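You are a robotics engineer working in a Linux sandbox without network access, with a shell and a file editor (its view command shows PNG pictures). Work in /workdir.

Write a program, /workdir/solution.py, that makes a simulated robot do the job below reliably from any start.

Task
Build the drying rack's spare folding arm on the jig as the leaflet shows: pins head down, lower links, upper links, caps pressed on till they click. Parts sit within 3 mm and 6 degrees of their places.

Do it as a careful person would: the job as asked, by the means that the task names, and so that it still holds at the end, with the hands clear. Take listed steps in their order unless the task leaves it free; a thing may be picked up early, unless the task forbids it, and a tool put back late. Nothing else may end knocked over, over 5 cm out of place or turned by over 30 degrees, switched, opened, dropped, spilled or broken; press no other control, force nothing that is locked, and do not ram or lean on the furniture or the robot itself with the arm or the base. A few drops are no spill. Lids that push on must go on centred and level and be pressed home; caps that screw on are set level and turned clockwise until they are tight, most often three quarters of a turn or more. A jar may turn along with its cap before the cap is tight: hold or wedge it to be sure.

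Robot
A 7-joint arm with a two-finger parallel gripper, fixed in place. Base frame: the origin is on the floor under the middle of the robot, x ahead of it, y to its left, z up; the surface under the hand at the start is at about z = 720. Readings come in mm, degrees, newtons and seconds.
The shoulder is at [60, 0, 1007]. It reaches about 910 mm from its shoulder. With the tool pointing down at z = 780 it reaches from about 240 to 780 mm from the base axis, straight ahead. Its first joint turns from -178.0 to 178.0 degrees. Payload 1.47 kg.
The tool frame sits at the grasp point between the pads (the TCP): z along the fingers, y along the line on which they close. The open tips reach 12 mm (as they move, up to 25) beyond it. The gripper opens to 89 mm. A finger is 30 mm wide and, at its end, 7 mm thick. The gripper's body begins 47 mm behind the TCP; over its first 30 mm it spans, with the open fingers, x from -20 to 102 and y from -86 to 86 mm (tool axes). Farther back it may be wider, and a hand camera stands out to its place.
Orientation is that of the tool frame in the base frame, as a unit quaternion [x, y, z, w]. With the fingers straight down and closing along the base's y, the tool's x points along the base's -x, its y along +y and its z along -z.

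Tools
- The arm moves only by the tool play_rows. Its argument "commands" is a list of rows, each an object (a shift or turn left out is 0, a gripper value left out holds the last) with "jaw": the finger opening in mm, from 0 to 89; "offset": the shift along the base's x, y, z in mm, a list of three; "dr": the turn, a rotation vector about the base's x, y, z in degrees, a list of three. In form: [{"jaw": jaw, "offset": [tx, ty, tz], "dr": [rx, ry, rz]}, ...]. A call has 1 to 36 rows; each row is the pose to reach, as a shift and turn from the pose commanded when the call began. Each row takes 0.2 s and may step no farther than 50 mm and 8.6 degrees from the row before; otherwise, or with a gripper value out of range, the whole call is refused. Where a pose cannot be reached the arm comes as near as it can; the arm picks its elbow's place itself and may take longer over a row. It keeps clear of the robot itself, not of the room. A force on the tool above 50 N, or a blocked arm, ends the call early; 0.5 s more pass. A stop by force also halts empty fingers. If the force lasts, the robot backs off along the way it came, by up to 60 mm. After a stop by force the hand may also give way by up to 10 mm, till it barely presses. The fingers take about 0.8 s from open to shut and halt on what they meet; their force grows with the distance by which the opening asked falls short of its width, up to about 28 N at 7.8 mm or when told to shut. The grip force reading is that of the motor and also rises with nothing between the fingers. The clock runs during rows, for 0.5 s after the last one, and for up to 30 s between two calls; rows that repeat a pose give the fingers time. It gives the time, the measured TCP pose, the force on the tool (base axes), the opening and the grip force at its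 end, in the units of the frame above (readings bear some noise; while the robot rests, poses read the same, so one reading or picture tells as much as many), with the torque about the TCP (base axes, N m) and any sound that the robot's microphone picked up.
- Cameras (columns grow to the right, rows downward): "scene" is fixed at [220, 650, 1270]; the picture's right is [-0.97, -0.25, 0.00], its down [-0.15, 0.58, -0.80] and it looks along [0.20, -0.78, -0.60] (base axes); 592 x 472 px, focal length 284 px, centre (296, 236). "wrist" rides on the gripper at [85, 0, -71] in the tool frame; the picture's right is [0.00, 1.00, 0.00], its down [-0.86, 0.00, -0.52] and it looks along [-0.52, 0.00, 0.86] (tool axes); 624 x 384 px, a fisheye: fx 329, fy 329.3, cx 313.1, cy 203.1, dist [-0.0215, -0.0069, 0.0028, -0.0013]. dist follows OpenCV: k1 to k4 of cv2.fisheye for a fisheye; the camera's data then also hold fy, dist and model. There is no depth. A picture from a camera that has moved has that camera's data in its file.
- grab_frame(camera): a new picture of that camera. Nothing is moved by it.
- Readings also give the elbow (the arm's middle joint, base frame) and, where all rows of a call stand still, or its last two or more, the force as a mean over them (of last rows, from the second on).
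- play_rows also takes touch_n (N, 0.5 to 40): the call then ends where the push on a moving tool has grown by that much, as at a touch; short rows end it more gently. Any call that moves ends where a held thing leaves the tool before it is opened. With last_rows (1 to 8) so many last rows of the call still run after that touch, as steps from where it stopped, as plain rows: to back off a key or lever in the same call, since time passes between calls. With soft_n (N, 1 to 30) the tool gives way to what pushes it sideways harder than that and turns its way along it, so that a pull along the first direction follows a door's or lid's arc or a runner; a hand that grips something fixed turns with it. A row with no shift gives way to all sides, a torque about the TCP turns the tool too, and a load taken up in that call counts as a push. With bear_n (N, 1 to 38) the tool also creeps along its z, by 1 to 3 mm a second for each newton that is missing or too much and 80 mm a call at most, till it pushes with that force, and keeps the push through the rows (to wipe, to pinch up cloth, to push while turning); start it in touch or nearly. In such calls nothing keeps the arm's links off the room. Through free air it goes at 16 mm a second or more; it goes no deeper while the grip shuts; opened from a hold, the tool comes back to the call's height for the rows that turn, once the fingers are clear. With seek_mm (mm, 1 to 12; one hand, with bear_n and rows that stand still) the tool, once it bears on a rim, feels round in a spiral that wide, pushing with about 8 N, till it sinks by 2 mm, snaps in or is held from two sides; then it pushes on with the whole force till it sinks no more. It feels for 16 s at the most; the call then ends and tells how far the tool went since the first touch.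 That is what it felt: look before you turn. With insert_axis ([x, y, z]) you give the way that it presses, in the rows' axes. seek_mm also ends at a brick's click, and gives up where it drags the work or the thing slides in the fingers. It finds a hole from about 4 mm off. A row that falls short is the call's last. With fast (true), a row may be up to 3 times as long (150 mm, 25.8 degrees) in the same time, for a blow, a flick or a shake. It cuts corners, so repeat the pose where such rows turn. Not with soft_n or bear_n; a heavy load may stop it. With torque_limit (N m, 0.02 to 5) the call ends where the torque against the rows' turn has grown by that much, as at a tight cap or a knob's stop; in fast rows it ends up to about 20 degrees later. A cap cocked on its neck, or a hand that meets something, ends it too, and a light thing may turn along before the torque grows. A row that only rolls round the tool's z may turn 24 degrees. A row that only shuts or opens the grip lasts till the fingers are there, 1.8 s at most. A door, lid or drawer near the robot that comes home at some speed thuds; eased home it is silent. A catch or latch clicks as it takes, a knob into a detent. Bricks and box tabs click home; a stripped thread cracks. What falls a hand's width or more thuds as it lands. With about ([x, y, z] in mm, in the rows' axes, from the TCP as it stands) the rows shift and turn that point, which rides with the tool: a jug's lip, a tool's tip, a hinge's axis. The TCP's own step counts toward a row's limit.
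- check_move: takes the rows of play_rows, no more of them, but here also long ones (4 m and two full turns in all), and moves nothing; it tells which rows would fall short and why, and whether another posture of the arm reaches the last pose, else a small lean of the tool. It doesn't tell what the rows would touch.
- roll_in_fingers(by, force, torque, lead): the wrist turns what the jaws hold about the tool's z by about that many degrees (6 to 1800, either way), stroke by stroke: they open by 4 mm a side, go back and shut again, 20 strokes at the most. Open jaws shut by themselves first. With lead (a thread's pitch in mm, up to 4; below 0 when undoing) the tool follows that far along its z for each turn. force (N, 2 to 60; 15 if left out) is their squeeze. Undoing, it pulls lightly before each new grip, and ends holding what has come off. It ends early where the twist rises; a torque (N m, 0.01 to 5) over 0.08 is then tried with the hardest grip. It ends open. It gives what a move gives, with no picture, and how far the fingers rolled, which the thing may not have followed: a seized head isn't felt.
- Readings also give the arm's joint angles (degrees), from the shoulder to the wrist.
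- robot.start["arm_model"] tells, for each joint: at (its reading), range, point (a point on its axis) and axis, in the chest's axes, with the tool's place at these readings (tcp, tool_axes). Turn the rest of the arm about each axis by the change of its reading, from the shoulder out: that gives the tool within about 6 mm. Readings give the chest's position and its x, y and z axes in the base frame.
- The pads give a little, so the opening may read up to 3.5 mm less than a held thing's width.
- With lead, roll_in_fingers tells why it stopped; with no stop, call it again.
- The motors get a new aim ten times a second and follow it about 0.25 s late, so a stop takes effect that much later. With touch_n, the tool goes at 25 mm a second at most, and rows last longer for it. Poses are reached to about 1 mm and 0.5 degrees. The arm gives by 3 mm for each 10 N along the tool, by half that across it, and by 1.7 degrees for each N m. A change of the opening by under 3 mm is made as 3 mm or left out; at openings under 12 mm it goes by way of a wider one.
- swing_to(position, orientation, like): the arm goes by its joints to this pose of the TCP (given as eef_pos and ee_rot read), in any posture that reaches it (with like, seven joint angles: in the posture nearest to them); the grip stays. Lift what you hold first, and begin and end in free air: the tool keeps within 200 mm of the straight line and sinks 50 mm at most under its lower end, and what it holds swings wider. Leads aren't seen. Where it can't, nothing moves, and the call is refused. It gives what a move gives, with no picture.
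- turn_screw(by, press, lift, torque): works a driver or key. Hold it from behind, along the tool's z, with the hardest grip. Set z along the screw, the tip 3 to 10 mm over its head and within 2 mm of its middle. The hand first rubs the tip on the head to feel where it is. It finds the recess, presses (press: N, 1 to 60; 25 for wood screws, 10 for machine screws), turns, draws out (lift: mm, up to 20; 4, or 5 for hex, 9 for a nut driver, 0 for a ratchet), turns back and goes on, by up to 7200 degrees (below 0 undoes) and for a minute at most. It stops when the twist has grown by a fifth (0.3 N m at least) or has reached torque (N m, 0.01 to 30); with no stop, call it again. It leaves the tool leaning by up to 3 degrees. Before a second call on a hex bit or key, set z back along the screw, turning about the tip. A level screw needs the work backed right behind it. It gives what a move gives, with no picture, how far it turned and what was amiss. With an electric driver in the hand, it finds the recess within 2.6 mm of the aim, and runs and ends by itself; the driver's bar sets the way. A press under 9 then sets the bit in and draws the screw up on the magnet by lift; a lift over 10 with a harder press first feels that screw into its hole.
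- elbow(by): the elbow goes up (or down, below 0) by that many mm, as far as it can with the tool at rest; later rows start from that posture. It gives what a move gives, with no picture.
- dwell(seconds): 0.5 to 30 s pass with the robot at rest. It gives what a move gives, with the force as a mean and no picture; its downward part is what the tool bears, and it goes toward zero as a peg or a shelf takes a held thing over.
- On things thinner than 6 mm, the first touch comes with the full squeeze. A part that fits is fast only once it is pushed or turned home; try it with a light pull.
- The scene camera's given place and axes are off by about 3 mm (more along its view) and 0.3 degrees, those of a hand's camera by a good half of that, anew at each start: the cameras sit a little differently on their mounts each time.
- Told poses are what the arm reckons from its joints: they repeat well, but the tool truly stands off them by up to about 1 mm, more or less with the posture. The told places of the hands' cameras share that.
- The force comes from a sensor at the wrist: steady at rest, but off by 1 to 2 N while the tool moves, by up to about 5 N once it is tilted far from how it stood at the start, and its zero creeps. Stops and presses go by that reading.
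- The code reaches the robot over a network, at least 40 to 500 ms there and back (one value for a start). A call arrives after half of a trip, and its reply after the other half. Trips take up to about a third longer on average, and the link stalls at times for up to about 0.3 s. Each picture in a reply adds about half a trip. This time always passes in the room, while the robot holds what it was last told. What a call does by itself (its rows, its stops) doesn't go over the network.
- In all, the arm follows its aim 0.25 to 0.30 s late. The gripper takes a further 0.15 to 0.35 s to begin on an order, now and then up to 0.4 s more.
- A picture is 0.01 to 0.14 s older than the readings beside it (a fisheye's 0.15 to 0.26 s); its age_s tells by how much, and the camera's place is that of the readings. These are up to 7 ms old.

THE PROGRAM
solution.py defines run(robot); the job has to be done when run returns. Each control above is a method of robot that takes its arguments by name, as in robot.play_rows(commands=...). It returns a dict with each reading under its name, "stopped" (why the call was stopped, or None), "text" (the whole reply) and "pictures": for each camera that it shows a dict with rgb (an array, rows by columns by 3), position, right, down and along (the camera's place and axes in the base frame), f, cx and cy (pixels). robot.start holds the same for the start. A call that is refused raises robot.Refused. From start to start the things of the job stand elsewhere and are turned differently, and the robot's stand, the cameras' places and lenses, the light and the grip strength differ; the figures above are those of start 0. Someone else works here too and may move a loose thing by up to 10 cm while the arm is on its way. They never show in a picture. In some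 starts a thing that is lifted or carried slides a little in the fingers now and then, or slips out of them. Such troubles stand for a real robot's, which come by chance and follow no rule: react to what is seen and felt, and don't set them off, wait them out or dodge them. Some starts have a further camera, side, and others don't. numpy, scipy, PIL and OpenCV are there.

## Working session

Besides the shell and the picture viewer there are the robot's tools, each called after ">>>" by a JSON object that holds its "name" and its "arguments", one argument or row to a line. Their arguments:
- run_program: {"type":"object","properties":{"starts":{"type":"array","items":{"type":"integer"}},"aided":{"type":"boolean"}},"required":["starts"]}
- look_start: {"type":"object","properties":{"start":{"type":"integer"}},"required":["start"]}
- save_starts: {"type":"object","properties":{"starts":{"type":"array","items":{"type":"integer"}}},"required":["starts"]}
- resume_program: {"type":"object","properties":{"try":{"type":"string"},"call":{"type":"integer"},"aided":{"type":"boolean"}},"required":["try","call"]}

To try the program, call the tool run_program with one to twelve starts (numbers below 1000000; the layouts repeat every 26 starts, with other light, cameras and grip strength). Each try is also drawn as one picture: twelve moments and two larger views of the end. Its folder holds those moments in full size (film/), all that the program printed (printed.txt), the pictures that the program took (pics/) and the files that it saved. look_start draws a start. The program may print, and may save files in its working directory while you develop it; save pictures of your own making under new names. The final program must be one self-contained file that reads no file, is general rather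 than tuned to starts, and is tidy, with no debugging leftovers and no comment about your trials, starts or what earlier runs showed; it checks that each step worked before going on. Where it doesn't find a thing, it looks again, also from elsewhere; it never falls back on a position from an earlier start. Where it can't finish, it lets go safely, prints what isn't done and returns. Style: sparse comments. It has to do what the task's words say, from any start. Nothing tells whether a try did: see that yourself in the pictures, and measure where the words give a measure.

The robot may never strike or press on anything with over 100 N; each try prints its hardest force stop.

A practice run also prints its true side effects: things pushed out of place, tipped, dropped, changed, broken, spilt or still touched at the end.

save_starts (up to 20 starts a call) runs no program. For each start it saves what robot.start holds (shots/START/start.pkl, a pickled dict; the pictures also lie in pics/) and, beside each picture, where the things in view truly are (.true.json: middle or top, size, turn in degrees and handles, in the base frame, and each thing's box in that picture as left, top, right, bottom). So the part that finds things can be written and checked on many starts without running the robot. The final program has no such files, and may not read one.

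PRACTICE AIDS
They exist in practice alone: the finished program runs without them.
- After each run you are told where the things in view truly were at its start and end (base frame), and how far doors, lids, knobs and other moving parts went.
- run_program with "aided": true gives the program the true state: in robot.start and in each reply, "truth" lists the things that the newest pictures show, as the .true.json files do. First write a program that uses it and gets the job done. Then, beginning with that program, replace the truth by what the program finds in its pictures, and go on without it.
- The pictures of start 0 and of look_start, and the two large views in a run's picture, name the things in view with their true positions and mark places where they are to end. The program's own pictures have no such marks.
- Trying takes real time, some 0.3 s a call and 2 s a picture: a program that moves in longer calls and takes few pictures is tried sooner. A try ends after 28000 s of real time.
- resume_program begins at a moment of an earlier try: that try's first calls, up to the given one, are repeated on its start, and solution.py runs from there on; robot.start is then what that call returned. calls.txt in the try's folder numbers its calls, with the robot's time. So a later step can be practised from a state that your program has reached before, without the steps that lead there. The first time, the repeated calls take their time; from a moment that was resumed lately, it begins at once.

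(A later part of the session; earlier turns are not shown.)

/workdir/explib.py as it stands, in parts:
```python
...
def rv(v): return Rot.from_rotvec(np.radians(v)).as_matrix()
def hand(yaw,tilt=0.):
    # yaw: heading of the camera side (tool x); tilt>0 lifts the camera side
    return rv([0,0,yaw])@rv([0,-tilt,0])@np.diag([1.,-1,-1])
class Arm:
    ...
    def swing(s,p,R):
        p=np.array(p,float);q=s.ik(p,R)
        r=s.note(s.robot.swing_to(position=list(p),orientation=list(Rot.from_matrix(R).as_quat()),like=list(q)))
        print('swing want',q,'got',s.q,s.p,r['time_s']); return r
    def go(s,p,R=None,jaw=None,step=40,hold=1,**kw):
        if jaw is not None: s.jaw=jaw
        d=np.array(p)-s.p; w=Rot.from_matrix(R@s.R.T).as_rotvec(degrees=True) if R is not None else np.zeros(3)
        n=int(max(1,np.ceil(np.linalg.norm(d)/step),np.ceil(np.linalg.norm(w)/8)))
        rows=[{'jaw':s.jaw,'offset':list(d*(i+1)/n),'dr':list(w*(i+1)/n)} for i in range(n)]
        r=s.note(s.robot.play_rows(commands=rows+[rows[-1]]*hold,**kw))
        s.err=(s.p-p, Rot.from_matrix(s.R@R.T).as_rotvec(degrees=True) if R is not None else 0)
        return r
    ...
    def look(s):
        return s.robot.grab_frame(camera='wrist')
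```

View /workdir/runs/005_start0/film.png

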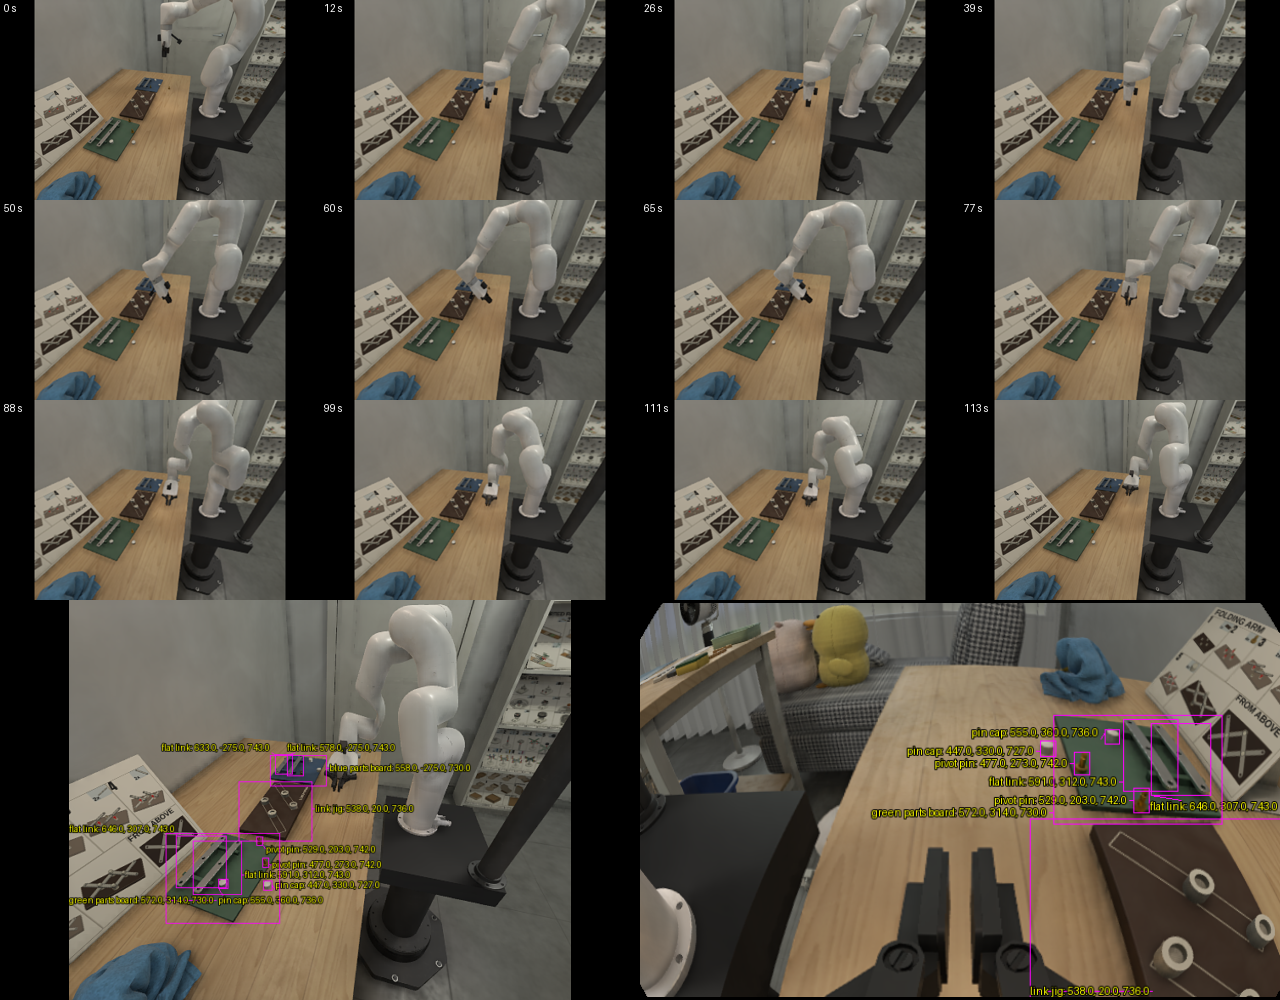

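```bash
cd /workdir && cat > e.py <<'E'
def run(robot):
    a=Arm(robot); data=[]; things={}
    def snap(tag):
        r=a.look(); pic=r['pictures']['wrist']
        data.append(dict(tag=tag,pic=pic,p=a.p,R=a.R,q=a.q,truth=r['truth']))
        tr=r['truth']; tr=tr['things'] if isinstance(tr,dict) else tr
        for t in tr:
            if 'centre' in t and (t['name'],tuple(t['centre'])) not in things and sum(k[0]==t['name'] for k in things)<4: things[(t['name'],tuple(t['centre']))]=t
    def azim(p): return np.degrees(np.arctan2(p[1],p[0]-60))
    st={'yaw':0}
    def goto(p,yaw,tilt=0,lean=0):
        p=np.array(p,float); az=azim(p)
        R=rv(lean*np.array([np.sin(np.radians(az)),-np.cos(np.radians(az)),0]))@hand(yaw,tilt)
        if abs(yaw-st['yaw'])>150: a.go((a.p+p)/2,hand((yaw+st['yaw'])/2,0))
        st['yaw']=yaw
        r=a.go(p,R,hold=1)
        if np.linalg.norm(a.err[0])>2 or r['stopped']: print('short',p,a.err,r['stopped'],a.q)
    ys=[-380,-190,0,190,380]
    if a.p[1]>0: ys=ys[::-1]
    for i,y in enumerate(ys):
        c=np.array([540,y,1050.]); yaw=azim(c)*0.5; R=hand(yaw,31); p=c-R@[85,0,-70]
        if i==0: a.swing(p,R); st['yaw']=yaw
        else: goto(p,yaw,31)
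        snap('survey')
    jig=[t for t in things.values() if t['name']=='link jig'][0]['centre']
    for yaw in [0,-80,-150,80,150]:
        goto([jig[0],jig[1],850],yaw); snap('jig')
    parts=sorted([t for t in things.values() if t['name'] in('pivot pin','pin cap')],key=lambda t:t['centre'][1])
    links=sorted([t for t in things.values() if t['name']=='flat link'],key=lambda t:t['centre'][1])
    s=1
    for t in sorted(parts+links[::2],key=lambda t:t['centre'][1]):
        c=np.array(t['centre']); az=azim(c); r=np.hypot(c[0]-60,c[1]); lean=max(0,(r-700)/4)
        yaws=[90*s,-90*s] if t['name']=='flat link' else [az+80*s,az-80*s] if c[0]>jig[0]+60 or c[1]>jig[1]+380 else [az+50*s,az-50*s]
        for yaw in yaws:
            goto([c[0],c[1],810],yaw,0,lean); snap(t)
        s=-s
    for t in things.values():
        if t['name'] not in ('pivot pin','pin cap','flat link'): print({k:v for k,v in t.items() if k in('name','centre','size','yaw','tilt','top_z','foot_top_z')})
    pickle.dump(data,open('data.pkl','wb'))
    print(len(parts),len(links),a.q)
E
cat explib.py e.py > solution.py
```

```text
(no output)
```

>>> {"name": "run_program", "arguments": {
  "starts": [15,18],
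  "aided": true
}}

```text
start 15: the program ran to its end; ended at 109 s after 66 calls; force stops 0; side effects: none; picture: runs/006_start15/film.png
truly, at the start (base frame, mm): pivot pin middle [450.0, 191.0, 733.0], turned -35.0 degrees; pivot pin middle [640.0, 78.0, 726.0], turned -18.0 degrees; pivot pin middle [497.0, -439.0, 742.0], turned 143.0 degrees; pivot pin middle [610.0, -254.0, 733.0], turned -88.0 degrees; flat link middle [578.0, 215.0, 743.0], turned -90.0 degrees; flat link middle [570.0, -399.0, 743.0], turned -86.0 degrees; flat link middle [633.0, 215.0, 743.0], turned -90.0 degrees; flat link middle [625.0, -395.0, 743.0], turned -86.0 degrees; pin cap middle [570.0, 89.0, 729.0], turned 173.0 degrees; pin cap middle [452.0, 344.0, 727.0], turned 0.0 degrees; pin cap middle [453.0, -404.0, 736.0], turned -152.0 degrees; pin cap middle [527.0, -381.0, 736.0], turned 102.0 degrees; link jig middle [538.0, -80.0, 736.0], turned -90.0 degrees; green parts board middle [558.0, 215.0, 730.0], turned -90.0 degrees
truly, at the end (base frame, mm): pivot pin middle [450.0, 191.0, 733.0], turned -35.0 degrees; pivot pin middle [497.0, -439.0, 742.0], turned 143.0 degrees; pivot pin middle [610.0, -254.0, 733.0], turned -88.0 degrees; flat link middle [578.0, 215.0, 743.0], turned -90.0 degrees; flat link middle [570.0, -399.0, 743.0], turned -86.0 degrees; flat link middle [633.0, 215.0, 743.0], turned -90.0 degrees; flat link middle [625.0, -395.0, 743.0], turned -86.0 degrees; pin cap middle [570.0, 89.0, 729.0], turned 173.0 degrees; pin cap middle [452.0, 344.0, 727.0], turned 0.0 degrees; pin cap middle [453.0, -404.0, 736.0], turned -152.0 degrees; pin cap middle [527.0, -381.0, 736.0], turned 102.0 degrees; green parts board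 middle [558.0, 215.0, 730.0], turned -90.0 degrees; blue t-shirt middle [589.0, 513.0, 752.0], its own corners (two of the hem, then the upper outer ends) [[593.0, 434.0, 721.0], [585.0, 506.0, 721.0], [687.0, 562.0, 721.0], [512.0, 458.0, 721.0]], the middle of its top edge [611.0, 597.0, 725.0], 20% lying open; folding arm leaflet middle [825.0, 221.0, 853.0], turned -93.0 degrees; link jig middle [538.0, -80.0, 736.0], turned -90.0 degrees
swing want [ 40.88   6.51   0.   123.68 -28.82  23.26  45.66] got [ 40.2   6.4   0.7 123.8 -29.   23.3  45.8] [504.7 367.9 946.4] 4.7
{'name': 'blue t-shirt', 'centre': [589.0, 513.0, 752.0], 'top_z': 831.0}
{'name': 'green parts board', 'centre': [558.0, 215.0, 730.0], 'size': [230.0, 200.0, 21.0], 'yaw': -90.0, 'tilt': 0, 'foot_top_z': [720.0, 741.0]}
{'name': 'folding arm leaflet', 'centre': [825.0, 221.0, 853.0], 'size': [420.0, 193.0, 265.0], 'yaw': -93.0, 'tilt': 0, 'foot_top_z': [720.0, 985.0]}
{'name': 'link jig', 'centre': [538.0, -80.0, 736.0], 'size': [300.0, 160.0, 32.0], 'yaw': -90.0, 'tilt': 0, 'foot_top_z': [720.0, 752.0]}
{'name': 'blue parts board', 'centre': [550.0, -401.0, 730.0], 'size': [230.0, 200.0, 21.0], 'yaw': -86.0, 'tilt': 0, 'foot_top_z': [720.0, 741.0]}
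8 4 [ 157.9  -60.9 -101.3  110.8  -65.3   70.4  -39.9]

start 18: the program ran to its end; ended at 105 s after 64 calls; force stops 0; side effects: none; picture: runs/006_start18/film.png
truly, at the start (base frame, mm): pivot pin middle [703.0, 165.0, 733.0], turned 120.0 degrees; pivot pin middle [607.0, 304.0, 742.0], turned 121.0 degrees; pivot pin middle [561.0, -269.0, 742.0], turned -117.0 degrees; pivot pin middle [611.0, -142.0, 733.0], turned 167.0 degrees; flat link middle [644.0, 342.0, 743.0], turned -92.0 degrees; flat link middle [628.0, -275.0, 743.0], turned -90.0 degrees; flat link middle [699.0, 340.0, 743.0], turned -92.0 degrees; flat link middle [683.0, -275.0, 743.0], turned -90.0 degrees; pin cap middle [496.0, 345.0, 727.0], turned -138.0 degrees; pin cap middle [529.0, 200.0, 727.0], turned 22.0 degrees; pin cap middle [413.0, -242.0, 727.0], turned -136.0 degrees; pin cap middle [482.0, -240.0, 727.0], turned 38.0 degrees; green parts board middle [624.0, 342.0, 730.0], turned -92.0 degrees; link jig middle [588.0, 20.0, 736.0], turned -90.0 degrees
truly, at the end (base frame, mm): pivot pin middle [607.0, 304.0, 742.0], turned 121.0 degrees; pivot pin middle [561.0, -269.0, 742.0], turned -117.0 degrees; pivot pin middle [611.0, -142.0, 733.0], turned 167.0 degrees; flat link middle [644.0, 342.0, 743.0], turned -92.0 degrees; flat link middle [628.0, -275.0, 743.0], turned -90.0 degrees; flat link middle [699.0, 340.0, 743.0], turned -92.0 degrees; flat link middle [683.0, -275.0, 743.0], turned -90.0 degrees; pin cap middle [496.0, 345.0, 727.0], turned -138.0 degrees; pin cap middle [529.0, 200.0, 727.0], turned 22.0 degrees; pin cap middle [413.0, -242.0, 727.0], turned -136.0 degrees; pin cap middle [482.0, -240.0, 727.0],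 turned 38.0 degrees; green parts board middle [624.0, 342.0, 730.0], turned -92.0 degrees; blue t-shirt middle [639.0, 613.0, 752.0], its own corners (two of the hem, then the upper outer ends) [[643.0, 534.0, 721.0], [635.0, 606.0, 721.0], [737.0, 662.0, 721.0], [562.0, 558.0, 721.0]], the middle of its top edge [661.0, 697.0, 725.0], 20% lying open; link jig middle [588.0, 20.0, 736.0], turned -90.0 degrees; folding arm leaflet middle [919.0, 338.0, 853.0], turned -87.0 degrees
swing want [ 40.89   6.48   0.   123.74 -28.86  23.24  45.7 ] got [ 42.    6.5  -1.  123.6 -28.9  23.6  45.6] [505.3 367.6 946. ] 4.6
short [699. 340. 810.] (array([-17.9,  -7.7,  -0.2]), array([-0.26,  1.1 , -2.34])) None [175.4 -86.5 -88.1  58.8 -90.2  89.  -33.4]
short [699. 340. 810.] (array([-14.2, -10.9,   0.1]), array([-13.52,  -6.85, 153.65])) None [175.  -84.7 -91.4  58.7 -87.   86.8 -10.6]
{'name': 'green parts board', 'centre': [624.0, 342.0, 730.0], 'size': [230.0, 200.0, 21.0], 'yaw': -92.0, 'tilt': 0, 'foot_top_z': [720.0, 741.0]}
{'name': 'blue t-shirt', 'centre': [639.0, 613.0, 752.0], 'top_z': 831.0}
{'name': 'link jig', 'centre': [588.0, 20.0, 736.0], 'size': [300.0, 160.0, 32.0], 'yaw': -90.0, 'tilt': 0, 'foot_top_z': [720.0, 752.0]}
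{'name': 'folding arm leaflet', 'centre': [919.0, 338.0, 853.0], 'size': [420.0, 193.0, 265.0], 'yaw': -87.0, 'tilt': 0, 'foot_top_z': [720.0, 985.0]}
{'name': 'blue parts board', 'centre': [608.0, -275.0, 730.0], 'size': [230.0, 200.0, 21.0], 'yaw': -90.0, 'tilt': 0, 'foot_top_z': [720.0, 741.0]}
8 4 [159.1 -83.  -88.2 101.  -82.6  90.4  -8.3]
```

```bash
cd /workdir && cat > /tmp/m.py <<'E'
import pickle,cv2,numpy as np,sys
d=pickle.load(open(sys.argv[1]+'/data.pkl','rb'))
idx=[int(i) for i in sys.argv[2].split(',')]
ims=[d[i]['pic']['rgb'][:,:,::-1] for i in idx]
cv2.imwrite('v/a.png',np.vstack([np.hstack(ims[i:i+2]) for i in range(0,len(ims),2)]))
print([(i,x['tag'] if isinstance(x['tag'],str) else (x['tag']['name'][-3:],x['tag']['tilt'])) for i,x in enumerate(d)])
E
python3 /tmp/m.py runs/006_start15 0,2,4,5,22,23
```

```text
[(0, 'survey'), (1, 'survey'), (2, 'survey'), (3, 'survey'), (4, 'survey'), (5, 'jig'), (6, 'jig'), (7, 'jig'), (8, 'jig'), (9, 'jig'), (10, ('pin', 0)), (11, ('pin', 0)), (12, ('cap', 0)), (13, ('cap', 0)), (14, ('ink', 0)), (15, ('ink', 0)), (16, ('cap', 0)), (17, ('cap', 0)), (18, ('pin', 0)), (19, ('pin', 0)), (20, ('pin', 102)), (21, ('pin', 102)), (22, ('cap', 86)), (23, ('cap', 86)), (24, ('pin', 0)), (25, ('pin', 0)), (26, ('ink', 0)), (27, ('ink', 0)), (28, ('cap', 0)), (29, ('cap', 0))]
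```

View /workdir/v/a.png

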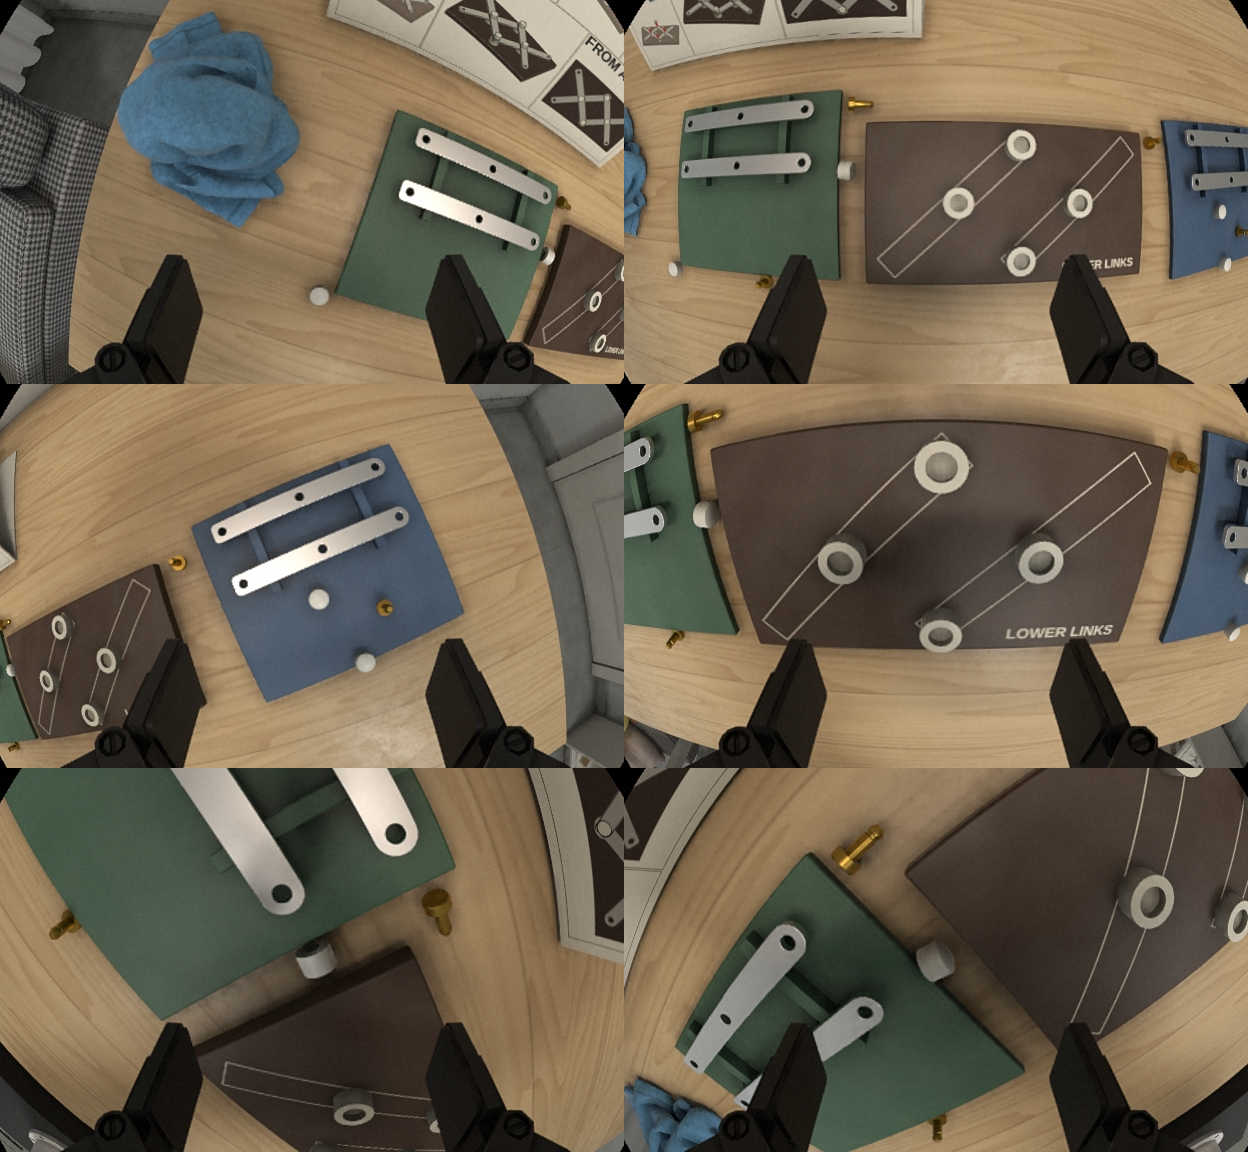

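```bash
cd /workdir && python3 - <<'E'
s=open('e.py').read()
s=s.replace("""        if abs(yaw-st['yaw'])>150: a.go((a.p+p)/2,hand((yaw+st['yaw'])/2,0))
        st['yaw']=yaw
        r=a.go(p,R,hold=1)
        if np.linalg.norm(a.err[0])>2 or r['stopped']: print('short',p,a.err,r['stopped'],a.q)
""","""        try: r=a.swing(p,R)
        except robot.Refused as e: print('refused',p,yaw,lean,e); return
        if np.linalg.norm(a.p-p)>2 or r['stopped']: print('short',p,a.p,r['stopped'],a.q)
""")
s=s.replace("for yaw in [0,-80,-150,80,150]","for yaw in [0,-90,-160,90]")
s=s.replace("if t['name'] not in ('pivot pin','pin cap','flat link'): print({k:v for k,v in t.items() if k in('name','centre','size','yaw','tilt','top_z','foot_top_z')})","if 'leaf' in t['name'] or 'jig' in t['name']: print(t['centre'],t['yaw'])")
open('e.py','w').write(s)
s=open('explib.py').read()
s=s.replace("print('swing want',q,'got',s.q,s.p,r['time_s']); return r","""d=abs(q-s.q).max()
        if d>5: print('swing want',q,'got',s.q)
        return r""")
open('explib.py','w').write(s)
E
cat explib.py e.py > solution.py
```

```text
(no output)
```

>>> {"name": "run_program", "arguments": {
  "starts": [28,32,34,36,39,42,45,46,47,51],
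  "aided": true
}}

```text
start 28: the program ran to its end; ended at 78 s after 58 calls; force stops 0; side effects: none; picture: runs/007_start28/film.png
truly, at the start (base frame, mm): pivot pin middle [542.0, 219.0, 742.0], turned -82.0 degrees; pivot pin middle [537.0, 128.0, 742.0], turned -108.0 degrees; pivot pin middle [465.0, -389.0, 742.0], turned 99.0 degrees; pivot pin middle [684.0, -381.0, 726.0], turned -90.0 degrees; flat link middle [581.0, 222.0, 743.0], turned -89.0 degrees; flat link middle [572.0, -382.0, 743.0], turned -91.0 degrees; flat link middle [636.0, 222.0, 743.0], turned -89.0 degrees; flat link middle [627.0, -383.0, 743.0], turned -91.0 degrees; pin cap middle [658.0, 86.0, 727.0], turned -73.0 degrees; pin cap middle [437.0, 151.0, 727.0], turned 8.0 degrees; pin cap middle [412.0, -367.0, 727.0], turned 6.0 degrees; pin cap middle [489.0, -424.0, 736.0], turned -176.0 degrees; green parts board middle [561.0, 221.0, 730.0], turned -89.0 degrees; link jig middle [538.0, -80.0, 736.0], turned -90.0 degrees
truly, at the end (base frame, mm): pivot pin middle [542.0, 219.0, 742.0], turned -82.0 degrees; pivot pin middle [537.0, 128.0, 742.0], turned -108.0 degrees; pivot pin middle [465.0, -389.0, 742.0], turned 99.0 degrees; pivot pin middle [684.0, -381.0, 726.0], turned -90.0 degrees; flat link middle [581.0, 222.0, 743.0], turned -89.0 degrees; flat link middle [572.0, -382.0, 743.0], turned -91.0 degrees; flat link middle [636.0, 222.0, 743.0], turned -89.0 degrees; flat link middle [627.0, -383.0, 743.0], turned -91.0 degrees; pin cap middle [658.0, 86.0, 727.0], turned -73.0 degrees; pin cap middle [437.0, 151.0, 727.0], turned 8.0 degrees; pin cap middle [412.0, -367.0, 727.0], turned 6.0 degrees; pin cap middle [489.0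, -424.0, 736.0], turned -176.0 degrees; green parts board middle [561.0, 221.0, 730.0], turned -89.0 degrees; folding arm leaflet middle [833.0, 209.0, 853.0], turned -99.0 degrees; blue t-shirt middle [589.0, 513.0, 752.0], its own corners (two of the hem, then the upper outer ends) [[593.0, 434.0, 721.0], [585.0, 506.0, 721.0], [687.0, 562.0, 721.0], [512.0, 458.0, 721.0]], the middle of its top edge [611.0, 597.0, 725.0], 20% lying open; link jig middle [538.0, -80.0, 736.0], turned -90.0 degrees
swing want [ 21.83   3.97   0.   141.66   0.    34.37 -50.02] got [ 14.9   4.    6.9 141.7  -0.8  34.2 -49.5]
[833.0, 209.0, 853.0] -99.0
[538.0, -80.0, 736.0] -90.0
8 4 [ 20.6  29.3   2.8 104.5  -1.9  46.1 -65.5]

start 32: the program ran to its end; ended at 81 s after 58 calls; force stops 0; side effects: none; picture: runs/007_start32/film.png
truly, at the start (base frame, mm): pivot pin middle [509.0, 227.0, 742.0], turned 0.0 degrees; pivot pin middle [547.0, 297.0, 742.0], turned -96.0 degrees; pivot pin middle [589.0, -518.0, 726.0], turned -15.0 degrees; pivot pin middle [623.0, -252.0, 733.0], turned 164.0 degrees; flat link middle [628.0, 215.0, 743.0], turned -90.0 degrees; flat link middle [628.0, -375.0, 743.0], turned -90.0 degrees; flat link middle [683.0, 215.0, 743.0], turned -90.0 degrees; flat link middle [683.0, -375.0, 743.0], turned -90.0 degrees; pin cap middle [578.0, 257.0, 736.0], turned 61.0 degrees; pin cap middle [587.0, 343.0, 727.0], turned 112.0 degrees; pin cap middle [404.0, -408.0, 727.0], turned 135.0 degrees; pin cap middle [495.0, -377.0, 727.0], turned -145.0 degrees; link jig middle [588.0, -80.0, 736.0], turned -90.0 degrees; blue parts board middle [608.0, -375.0, 730.0], turned -90.0 degrees
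truly, at the end (base frame, mm): pivot pin middle [509.0, 227.0, 742.0], turned 0.0 degrees; pivot pin middle [547.0, 297.0, 742.0], turned -96.0 degrees; flat link middle [628.0, 215.0, 743.0], turned -90.0 degrees; flat link middle [683.0, 215.0, 743.0], turned -90.0 degrees; pin cap middle [578.0, 257.0, 736.0], turned 61.0 degrees; pin cap middle [587.0, 343.0, 727.0], turned 112.0 degrees; pin cap middle [404.0, -408.0, 727.0], turned 135.0 degrees; green parts board middle [608.0, 215.0, 730.0], turned -90.0 degrees; blue t-shirt middle [639.0, 513.0, 752.0], its own corners (two of the hem, then the upper outer ends) [[643.0, 434.0, 721.0], [635.0, 506.0, 721.0], [737.0, 562.0, 721.0], [562.0, 458.0, 721.0]], the middle of its top edge [661.0, 597.0, 725.0], 20% lying open; folding arm leaflet middle [852.0, 243.0, 853.0], turned -88.0 degrees; link jig middle [588.0, -80.0, 736.0], turned -90.0 degrees
[588.0, -80.0, 736.0] -90.0
[852.0, 243.0, 853.0] -88.0
8 4 [ 32.   40.4   1.4  85.8  -1.1  53.7 -79.4]

start 34: the program ran to its end; ended at 94 s after 58 calls; force stops 0; side effects: none; picture: runs/007_start34/film.png
truly, at the start (base frame, mm): pivot pin middle [436.0, 343.0, 726.0], turned 88.0 degrees; pivot pin middle [548.0, 493.0, 733.0], turned 91.0 degrees; pivot pin middle [476.0, -363.0, 726.0], turned 18.0 degrees; pivot pin middle [524.0, -350.0, 733.0], turned -96.0 degrees; flat link middle [578.0, 365.0, 743.0], turned -90.0 degrees; flat link middle [578.0, -225.0, 743.0], turned -90.0 degrees; flat link middle [633.0, 365.0, 743.0], turned -90.0 degrees; flat link middle [633.0, -225.0, 743.0], turned -90.0 degrees; pin cap middle [485.0, 410.0, 736.0], turned -22.0 degrees; pin cap middle [446.0, 393.0, 727.0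], turned -122.0 degrees; pin cap middle [462.0, -204.0, 736.0], turned -57.0 degrees; pin cap middle [494.0, -266.0, 736.0], turned 144.0 degrees; link jig middle [538.0, 70.0, 736.0], turned -90.0 degrees; blue parts board middle [558.0, -225.0, 730.0], turned -90.0 degrees
truly, at the end (base frame, mm): pivot pin middle [436.0, 343.0, 726.0], turned 88.0 degrees; pivot pin middle [548.0, 493.0, 733.0], turned 91.0 degrees; pivot pin middle [476.0, -363.0, 726.0], turned 18.0 degrees; pivot pin middle [524.0, -350.0, 733.0], turned -96.0 degrees; flat link middle [578.0, 365.0, 743.0], turned -90.0 degrees; flat link middle [578.0, -225.0, 743.0], turned -90.0 degrees; flat link middle [633.0, 365.0, 743.0], turned -90.0 degrees; flat link middle [633.0, -225.0, 743.0], turned -90.0 degrees; pin cap middle [485.0, 410.0, 736.0], turned -22.0 degrees; pin cap middle [446.0, 393.0, 727.0], turned -122.0 degrees; pin cap middle [462.0, -204.0, 736.0], turned -57.0 degrees; pin cap middle [494.0, -266.0, 736.0], turned 144.0 degrees; green parts board middle [558.0, 365.0, 730.0], turned -90.0 degrees; blue t-shirt middle [589.0, 663.0, 752.0], its own corners (two of the hem, then the upper outer ends) [[593.0, 584.0, 721.0], [585.0, 656.0, 721.0], [687.0, 712.0, 721.0], [512.0, 608.0, 721.0]], the middle of its top edge [611.0, 747.0, 725.0], 20% lying open; folding arm leaflet middle [807.0, 478.0, 853.0], turned -91.0 degrees; link jig middle [538.0, 70.0, 736.0], turned -90.0 degrees
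[538.0, 70.0, 736.0] -90.0
[807.0, 478.0, 853.0] -91.0
8 4 [ 44.1  56.4   2.1  57.7  -2.   65.9 -79.1]

start 36: the program ran to its end; ended at 90 s after 58 calls; force stops 0; side effects: none; picture: runs/007_start36/film.png
truly, at the start (base frame, mm): pivot pin middle [475.0, 335.0, 726.0], turned 42.0 degrees; pivot pin middle [665.0, 233.0, 726.0], turned -47.0 degrees; pivot pin middle [583.0, -210.0, 742.0], turned -153.0 degrees; flat link middle [618.0, 365.0, 743.0], turned -91.0 degrees; flat link middle [628.0, -225.0, 743.0], turned -90.0 degrees; flat link middle [673.0, 365.0, 743.0], turned -91.0 degrees; flat link middle [683.0, -225.0, 743.0], turned -90.0 degrees; pin cap middle [567.0, 358.0, 736.0], turned 74.0 degrees; pin cap middle [723.0, 262.0, 727.0], turned 98.0 degrees; pin cap middle [542.0, -192.0, 736.0], turned -95.0 degrees; pin cap middle [587.0, -337.0, 736.0], turned -169.0 degrees; link jig middle [588.0, 70.0, 736.0], turned -90.0 degrees
truly, at the end (base frame, mm): pivot pin middle [475.0, 335.0, 726.0], turned 42.0 degrees; pivot pin middle [665.0, 233.0, 726.0], turned -47.0 degrees; flat link middle [618.0, 365.0, 743.0], turned -91.0 degrees; flat link middle [628.0, -225.0, 743.0], turned -90.0 degrees; flat link middle [673.0, 365.0, 743.0], turned -91.0 degrees; flat link middle [683.0, -225.0, 743.0], turned -90.0 degrees; pin cap middle [567.0, 358.0, 736.0], turned 74.0 degrees; green parts board middle [598.0, 365.0, 730.0], turned -91.0 degrees; folding arm leaflet middle [904.0, 416.0, 853.0], turned -98.0 degrees; blue t-shirt middle [639.0, 663.0, 752.0], its own corners (two of the hem, then the upper outer ends) [[643.0, 584.0, 721.0], [635.0, 656.0, 721.0], [737.0, 712.0, 721.0], [562.0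, 608.0, 721.0]], the middle of its top edge [661.0, 747.0, 725.0], 20% lying open; link jig middle [588.0, 70.0, 736.0], turned -90.0 degrees
short [588.  70. 850.] [588.3  72.  849.6] None [  6.   19.8   1.8 111.6  -0.7  48.5   8.1]
[588.0, 70.0, 736.0] -90.0
[904.0, 416.0, 853.0] -98.0
8 4 [ 32.5  48.9   1.2  70.9  -1.2  60.3 -56. ]

start 39: the program ran to its end; ended at 78 s after 58 calls; force stops 0; side effects: none; picture: runs/007_start39/film.png
truly, at the start (base frame, mm): pivot pin middle [458.0, 281.0, 726.0], turned 89.0 degrees; pivot pin middle [558.0, 246.0, 742.0], turned -37.0 degrees; pivot pin middle [511.0, -290.0, 742.0], turned 38.0 degrees; pivot pin middle [541.0, -171.0, 742.0], turned -62.0 degrees; flat link middle [602.0, 315.0, 743.0], turned -95.0 degrees; flat link middle [578.0, -275.0, 743.0], turned -90.0 degrees; flat link middle [657.0, 311.0, 743.0], turned -95.0 degrees; flat link middle [633.0, -275.0, 743.0], turned -90.0 degrees; pin cap middle [520.0, 477.0, 727.0], turned 101.0 degrees; pin cap middle [505.0, 221.0, 736.0], turned -177.0 degrees; pin cap middle [409.0, -359.0, 727.0], turned 14.0 degrees; pin cap middle [519.0, -349.0, 736.0], turned -47.0 degrees; green parts board middle [583.0, 317.0, 730.0], turned -95.0 degrees; link jig middle [538.0, 20.0, 736.0], turned -90.0 degrees; blue t-shirt middle [589.0, 613.0, 752.0], its own corners (two of the hem, then the upper outer ends) [[593.0, 534.0, 721.0], [585.0, 606.0, 721.0], [687.0, 662.0, 721.0], [512.0, 558.0, 721.0]], the middle of its top edge [611.0, 697.0, 725.0], 20% lying open
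truly, at the end (base frame, mm): pivot pin middle [458.0, 281.0, 726.0], turned 89.0 degrees; pivot pin middle [558.0, 246.0, 742.0], turned -37.0 degrees; flat link middle [602.0, 315.0, 743.0], turned -95.0 degrees; flat link middle [578.0, -275.0, 743.0], turned -90.0 degrees; flat link middle [657.0, 311.0, 743.0], turned -95.0 degrees; flat link middle [633.0, -275.0, 743.0], turned -90.0 degrees; pin cap middle [520.0, 477.0, 727.0], turned 101.0 degrees; pin cap middle [505.0, 221.0, 736.0], turned -177.0 degrees; blue t-shirt middle [589.0, 613.0, 752.0], its own corners (two of the hem, then the upper outer ends) [[593.0, 534.0, 721.0], [585.0, 606.0, 721.0], [687.0, 662.0, 721.0], [512.0, 558.0, 721.0]], the middle of its top edge [611.0, 697.0, 725.0], 20% lying open; green parts board middle [583.0, 317.0, 730.0], turned -95.0 degrees; folding arm leaflet middle [876.0, 470.0, 853.0], turned -88.0 degrees
[876.0, 470.0, 853.0] -88.0
[538.0, 20.0, 736.0] -90.0
8 4 [ 44.6  47.8   2.3  72.7  -2.2  59.4 -78.7]

start 42: the program ran to its end; ended at 83 s after 58 calls; force stops 0; side effects: none; picture: runs/007_start42/film.png
truly, at the start (base frame, mm): pivot pin middle [521.0, 249.0, 742.0], turned -135.0 degrees; pivot pin middle [585.0, 394.0, 742.0], turned -6.0 degrees; pivot pin middle [503.0, -429.0, 742.0], turned 124.0 degrees; pivot pin middle [569.0, -230.0, 742.0], turned 88.0 degrees; flat link middle [627.0, 294.0, 743.0], turned -85.0 degrees; flat link middle [610.0, -337.0, 743.0], turned -88.0 degrees; flat link middle [682.0, 300.0, 743.0], turned -85.0 degrees; flat link middle [665.0, -335.0, 743.0], turned -88.0 degrees; pin cap middle [517.0, 393.0, 736.0], turned 21.0 degrees; pin cap middle [589.0, 168.0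, 729.0], turned 0.0 degrees; pin cap middle [571.0, -307.0, 736.0], turned 118.0 degrees; pin cap middle [541.0, -367.0, 736.0], turned 30.0 degrees; link jig middle [588.0, -30.0, 736.0], turned -90.0 degrees
truly, at the end (base frame, mm): pivot pin middle [585.0, 394.0, 742.0], turned -6.0 degrees; pivot pin middle [503.0, -429.0, 742.0], turned 124.0 degrees; pivot pin middle [569.0, -230.0, 742.0], turned 88.0 degrees; flat link middle [627.0, 294.0, 743.0], turned -85.0 degrees; flat link middle [610.0, -337.0, 743.0], turned -88.0 degrees; flat link middle [682.0, 300.0, 743.0], turned -85.0 degrees; flat link middle [665.0, -335.0, 743.0], turned -88.0 degrees; pin cap middle [517.0, 393.0, 736.0], turned 21.0 degrees; pin cap middle [589.0, 168.0, 729.0], turned 0.0 degrees; pin cap middle [571.0, -307.0, 736.0], turned 118.0 degrees; pin cap middle [541.0, -367.0, 736.0], turned 30.0 degrees; green parts board middle [607.0, 293.0, 730.0], turned -85.0 degrees; blue t-shirt middle [639.0, 563.0, 752.0], its own corners (two of the hem, then the upper outer ends) [[643.0, 484.0, 721.0], [635.0, 556.0, 721.0], [737.0, 612.0, 721.0], [562.0, 508.0, 721.0]], the middle of its top edge [661.0, 647.0, 725.0], 20% lying open; folding arm leaflet middle [887.0, 379.0, 853.0], turned -79.0 degrees; link jig middle [588.0, -30.0, 736.0], turned -90.0 degrees
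[887.0, 379.0, 853.0] -79.0
[588.0, -30.0, 736.0] -90.0
8 4 [ 35.4  46.4   2.1  75.4  -1.8  58.2 -79.4]

start 45: the program ran to its end; ended at 88 s after 58 calls; force stops 0; side effects: none; picture: runs/007_start45/film.png
truly, at the start (base frame, mm): pivot pin middle [588.0, 260.0, 742.0], turned 31.0 degrees; pivot pin middle [518.0, 211.0, 742.0], turned 161.0 degrees; pivot pin middle [566.0, -434.0, 742.0], turned 150.0 degrees; pivot pin middle [565.0, -236.0, 742.0], turned 83.0 degrees; flat link middle [628.0, 265.0, 743.0], turned -90.0 degrees; flat link middle [628.0, -325.0, 743.0], turned -90.0 degrees; flat link middle [683.0, 265.0, 743.0], turned -90.0 degrees; flat link middle [683.0, -325.0, 743.0], turned -90.0 degrees; pin cap middle [522.0, 392.0, 727.0], turned -79.0 degrees; pin cap middle [456.0, 310.0, 729.0], turned -98.0 degrees; pin cap middle [404.0, -290.0, 727.0], turned -100.0 degrees; pin cap middle [471.0, -301.0, 727.0], turned 117.0 degrees; green parts board middle [608.0, 265.0, 730.0], turned -90.0 degrees; link jig middle [588.0, -30.0, 736.0], turned -90.0 degrees
truly, at the end (base frame, mm): pivot pin middle [588.0, 260.0, 742.0], turned 31.0 degrees; pivot pin middle [518.0, 211.0, 742.0], turned 161.0 degrees; pivot pin middle [566.0, -434.0, 742.0], turned 150.0 degrees; pivot pin middle [565.0, -236.0, 742.0], turned 83.0 degrees; flat link middle [628.0, 265.0, 743.0], turned -90.0 degrees; flat link middle [628.0, -325.0, 743.0], turned -90.0 degrees; flat link middle [683.0, 265.0, 743.0], turned -90.0 degrees; flat link middle [683.0, -325.0, 743.0], turned -90.0 degrees; pin cap middle [522.0, 392.0, 727.0], turned -79.0 degrees; pin cap middle [456.0, 310.0, 729.0], turned -98.0 degrees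; pin cap middle [404.0, -290.0, 727.0], turned -100.0 degrees; pin cap middle [471.0, -301.0, 727.0], turned 117.0 degrees; green parts board middle [608.0, 265.0, 730.0], turned -90.0 degrees; blue t-shirt middle [639.0, 563.0, 752.0], its own corners (two of the hem, then the upper outer ends) [[643.0, 484.0, 721.0], [635.0, 556.0, 721.0], [737.0, 612.0, 721.0], [562.0, 508.0, 721.0]], the middle of its top edge [661.0, 647.0, 725.0], 20% lying open; folding arm leaflet middle [877.0, 367.0, 853.0], turned -86.0 degrees; link jig middle [588.0, -30.0, 736.0], turned -90.0 degrees
short [588. -30. 850.] [588.8 -28.  849.9] None [ -3.7  19.2   0.8 112.5  -0.6  48.3  -2.2]
[877.0, 367.0, 853.0] -86.0
[588.0, -30.0, 736.0] -90.0
8 4 [ 38.   36.1   2.9  93.   -2.3  51.  -78.6]

start 46: the program ran to its end; ended at 78 s after 58 calls; force stops 0; side effects: none; picture: runs/007_start46/film.png
truly, at the start (base frame, mm): pivot pin middle [493.0, 344.0, 733.0], turned -114.0 degrees; pivot pin middle [585.0, 255.0, 742.0], turned -15.0 degrees; pivot pin middle [528.0, -396.0, 733.0], turned 117.0 degrees; pivot pin middle [570.0, -170.0, 742.0], turned -165.0 degrees; flat link middle [628.0, 315.0, 743.0], turned -90.0 degrees; flat link middle [621.0, -268.0, 743.0], turned -89.0 degrees; flat link middle [683.0, 315.0, 743.0], turned -90.0 degrees; flat link middle [676.0, -268.0, 743.0], turned -89.0 degrees; pin cap middle [581.0, 444.0, 727.0], turned -57.0 degrees; pin cap middle [510.0, 282.0, 736.0], turned 173.0 degrees; pin cap middle [487.0, -350.0, 729.0], turned -78.0 degrees; pin cap middle [413.0, -300.0, 727.0], turned 29.0 degrees; blue parts board middle [601.0, -269.0, 730.0], turned -89.0 degrees; link jig middle [588.0, 20.0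, 736.0], turned -90.0 degrees
truly, at the end (base frame, mm): pivot pin middle [493.0, 344.0, 733.0], turned -114.0 degrees; pivot pin middle [585.0, 255.0, 742.0], turned -15.0 degrees; flat link middle [628.0, 315.0, 743.0], turned -90.0 degrees; flat link middle [621.0, -268.0, 743.0], turned -89.0 degrees; flat link middle [683.0, 315.0, 743.0], turned -90.0 degrees; flat link middle [676.0, -268.0, 743.0], turned -89.0 degrees; pin cap middle [581.0, 444.0, 727.0], turned -57.0 degrees; pin cap middle [510.0, 282.0, 736.0], turned 173.0 degrees; green parts board middle [608.0, 315.0, 730.0], turned -90.0 degrees; blue t-shirt middle [639.0, 613.0, 752.0], its own corners (two of the hem, then the upper outer ends) [[643.0, 534.0, 721.0], [635.0, 606.0, 721.0], [737.0, 662.0, 721.0], [562.0, 558.0, 721.0]], the middle of its top edge [661.0, 697.0, 725.0], 20% lying open; folding arm leaflet middle [879.0, 415.0, 853.0], turned -99.0 degrees; link jig middle [588.0, 20.0, 736.0], turned -90.0 degrees
[588.0, 20.0, 736.0] -90.0
[879.0, 415.0, 853.0] -99.0
8 4 [ 39.2  53.6   2.   62.6  -1.7  63.8 -79.2]

start 47: the program ran to its end; ended at 76 s after 58 calls; force stops 0; side effects: none; picture: runs/007_start47/film.png
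truly, at the start (base frame, mm): pivot pin middle [636.0, 135.0, 726.0], turned -133.0 degrees; pivot pin middle [642.0, 402.0, 726.0], turned 4.0 degrees; pivot pin middle [574.0, -317.0, 742.0], turned 150.0 degrees; pivot pin middle [528.0, -244.0, 742.0], turned 21.0 degrees; flat link middle [628.0, 265.0, 743.0], turned -90.0 degrees; flat link middle [628.0, -325.0, 743.0], turned -90.0 degrees; flat link middle [683.0, 265.0, 743.0], turned -90.0 degrees; flat link middle [683.0, -325.0, 743.0], turned -90.0 degrees; pin cap middle [726.0, 232.0, 729.0], turned -105.0 degrees; pin cap middle [518.0, 392.0, 727.0], turned 166.0 degrees; pin cap middle [452.0, -323.0, 727.0], turned 69.0 degrees; pin cap middle [454.0, -394.0, 727.0], turned 51.0 degrees; green parts board middle [608.0, 265.0, 730.0], turned -90.0 degrees; blue t-shirt middle [639.0, 563.0, 752.0], its own corners (two of the hem, then the upper outer ends) [[643.0, 484.0, 721.0], [635.0, 556.0, 721.0], [737.0, 612.0, 721.0], [562.0, 508.0, 721.0]], the middle of its top edge [661.0, 647.0, 725.0], 20% lying open
truly, at the end (base frame, mm): pivot pin middle [636.0, 135.0, 726.0], turned -133.0 degrees; pivot pin middle [642.0, 402.0, 726.0], turned 4.0 degrees; pivot pin middle [574.0, -317.0, 742.0], turned 150.0 degrees; pivot pin middle [528.0, -244.0, 742.0], turned 21.0 degrees; flat link middle [628.0, 265.0, 743.0], turned -90.0 degrees; flat link middle [628.0, -325.0, 743.0], turned -90.0 degrees; flat link middle [683.0, 265.0, 743.0], turned -90.0 degrees; flat link middle [683.0, -325.0, 743.0], turned -90.0 degrees; pin cap middle [726.0, 232.0, 729.0], turned -105.0 degrees; pin cap middle [518.0, 392.0, 727.0], turned 166.0 degrees; pin cap middle [452.0, -323.0, 727.0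], turned 69.0 degrees; pin cap middle [454.0, -394.0, 727.0], turned 51.0 degrees; green parts board middle [608.0, 265.0, 730.0], turned -90.0 degrees; blue t-shirt middle [639.0, 563.0, 752.0], its own corners (two of the hem, then the upper outer ends) [[643.0, 484.0, 721.0], [635.0, 556.0, 721.0], [737.0, 612.0, 721.0], [562.0, 508.0, 721.0]], the middle of its top edge [661.0, 647.0, 725.0], 20% lying open; folding arm leaflet middle [883.0, 419.0, 853.0], turned -93.0 degrees; link jig middle [588.0, -30.0, 736.0], turned -90.0 degrees
[883.0, 419.0, 853.0] -93.0
[588.0, -30.0, 736.0] -90.0
8 4 [ 33.5  58.5   2.3  54.2  -2.1  65.4 -79.1]

start 51: the program ran to its end; ended at 83 s after 58 calls; force stops 0; side effects: none; picture: runs/007_start51/film.png
truly, at the start (base frame, mm): pivot pin middle [556.0, 214.0, 742.0], turned 12.0 degrees; pivot pin middle [548.0, 319.0, 742.0], turned 169.0 degrees; pivot pin middle [475.0, -242.0, 742.0], turned 75.0 degrees; pivot pin middle [429.0, -148.0, 726.0], turned -155.0 degrees; flat link middle [582.0, 332.0, 743.0], turned -81.0 degrees; flat link middle [578.0, -275.0, 743.0], turned -90.0 degrees; flat link middle [637.0, 340.0, 743.0], turned -81.0 degrees; flat link middle [633.0, -275.0, 743.0], turned -90.0 degrees; pin cap middle [451.0, 419.0, 736.0], turned -122.0 degrees; pin cap middle [483.0, 260.0, 736.0], turned -134.0 degrees; pin cap middle [366.0, -270.0, 727.0], turned -28.0 degrees; pin cap middle [501.0, -404.0, 729.0], turned -148.0 degrees; link jig middle [538.0, 20.0, 736.0], turned -90.0 degrees; blue parts board middle [558.0, -275.0, 730.0], turned -90.0 degrees
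truly, at the end (base frame, mm): pivot pin middle [556.0, 214.0, 742.0], turned 12.0 degrees; pivot pin middle [548.0, 319.0, 742.0], turned 169.0 degrees; flat link middle [582.0, 332.0, 743.0], turned -81.0 degrees; flat link middle [578.0, -275.0, 743.0], turned -90.0 degrees; flat link middle [637.0, 340.0, 743.0], turned -81.0 degrees; pin cap middle [451.0, 419.0, 736.0], turned -122.0 degrees; pin cap middle [483.0, 260.0, 736.0], turned -134.0 degrees; green parts board middle [563.0, 329.0, 730.0], turned -81.0 degrees; blue t-shirt middle [589.0, 613.0, 752.0], its own corners (two of the hem, then the upper outer ends) [[593.0, 534.0, 721.0], [585.0, 606.0, 721.0], [687.0, 662.0, 721.0], [512.0, 558.0, 721.0]], the middle of its top edge [611.0, 697.0, 725.0], 20% lying open; folding arm leaflet middle [838.0, 369.0, 853.0], turned -86.0 degrees; link jig middle [538.0, 20.0, 736.0], turned -90.0 degrees
swing want [-41.41   4.25   0.   141.25  -0.01  34.5   50.02] got [-33.7   4.4  -7.6 141.2   0.9  34.5  49.5]
swing want [-21.83   2.56   0.   143.4   -0.01  34.04 -49.97] got [-26.9   2.6   4.9 143.4  -0.5  33.8 -49.8]
[538.0, 20.0, 736.0] -90.0
[838.0, 369.0, 853.0] -86.0
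8 4 [ 43.8  30.3   3.6 102.8  -2.5  46.8 -78.3]
```

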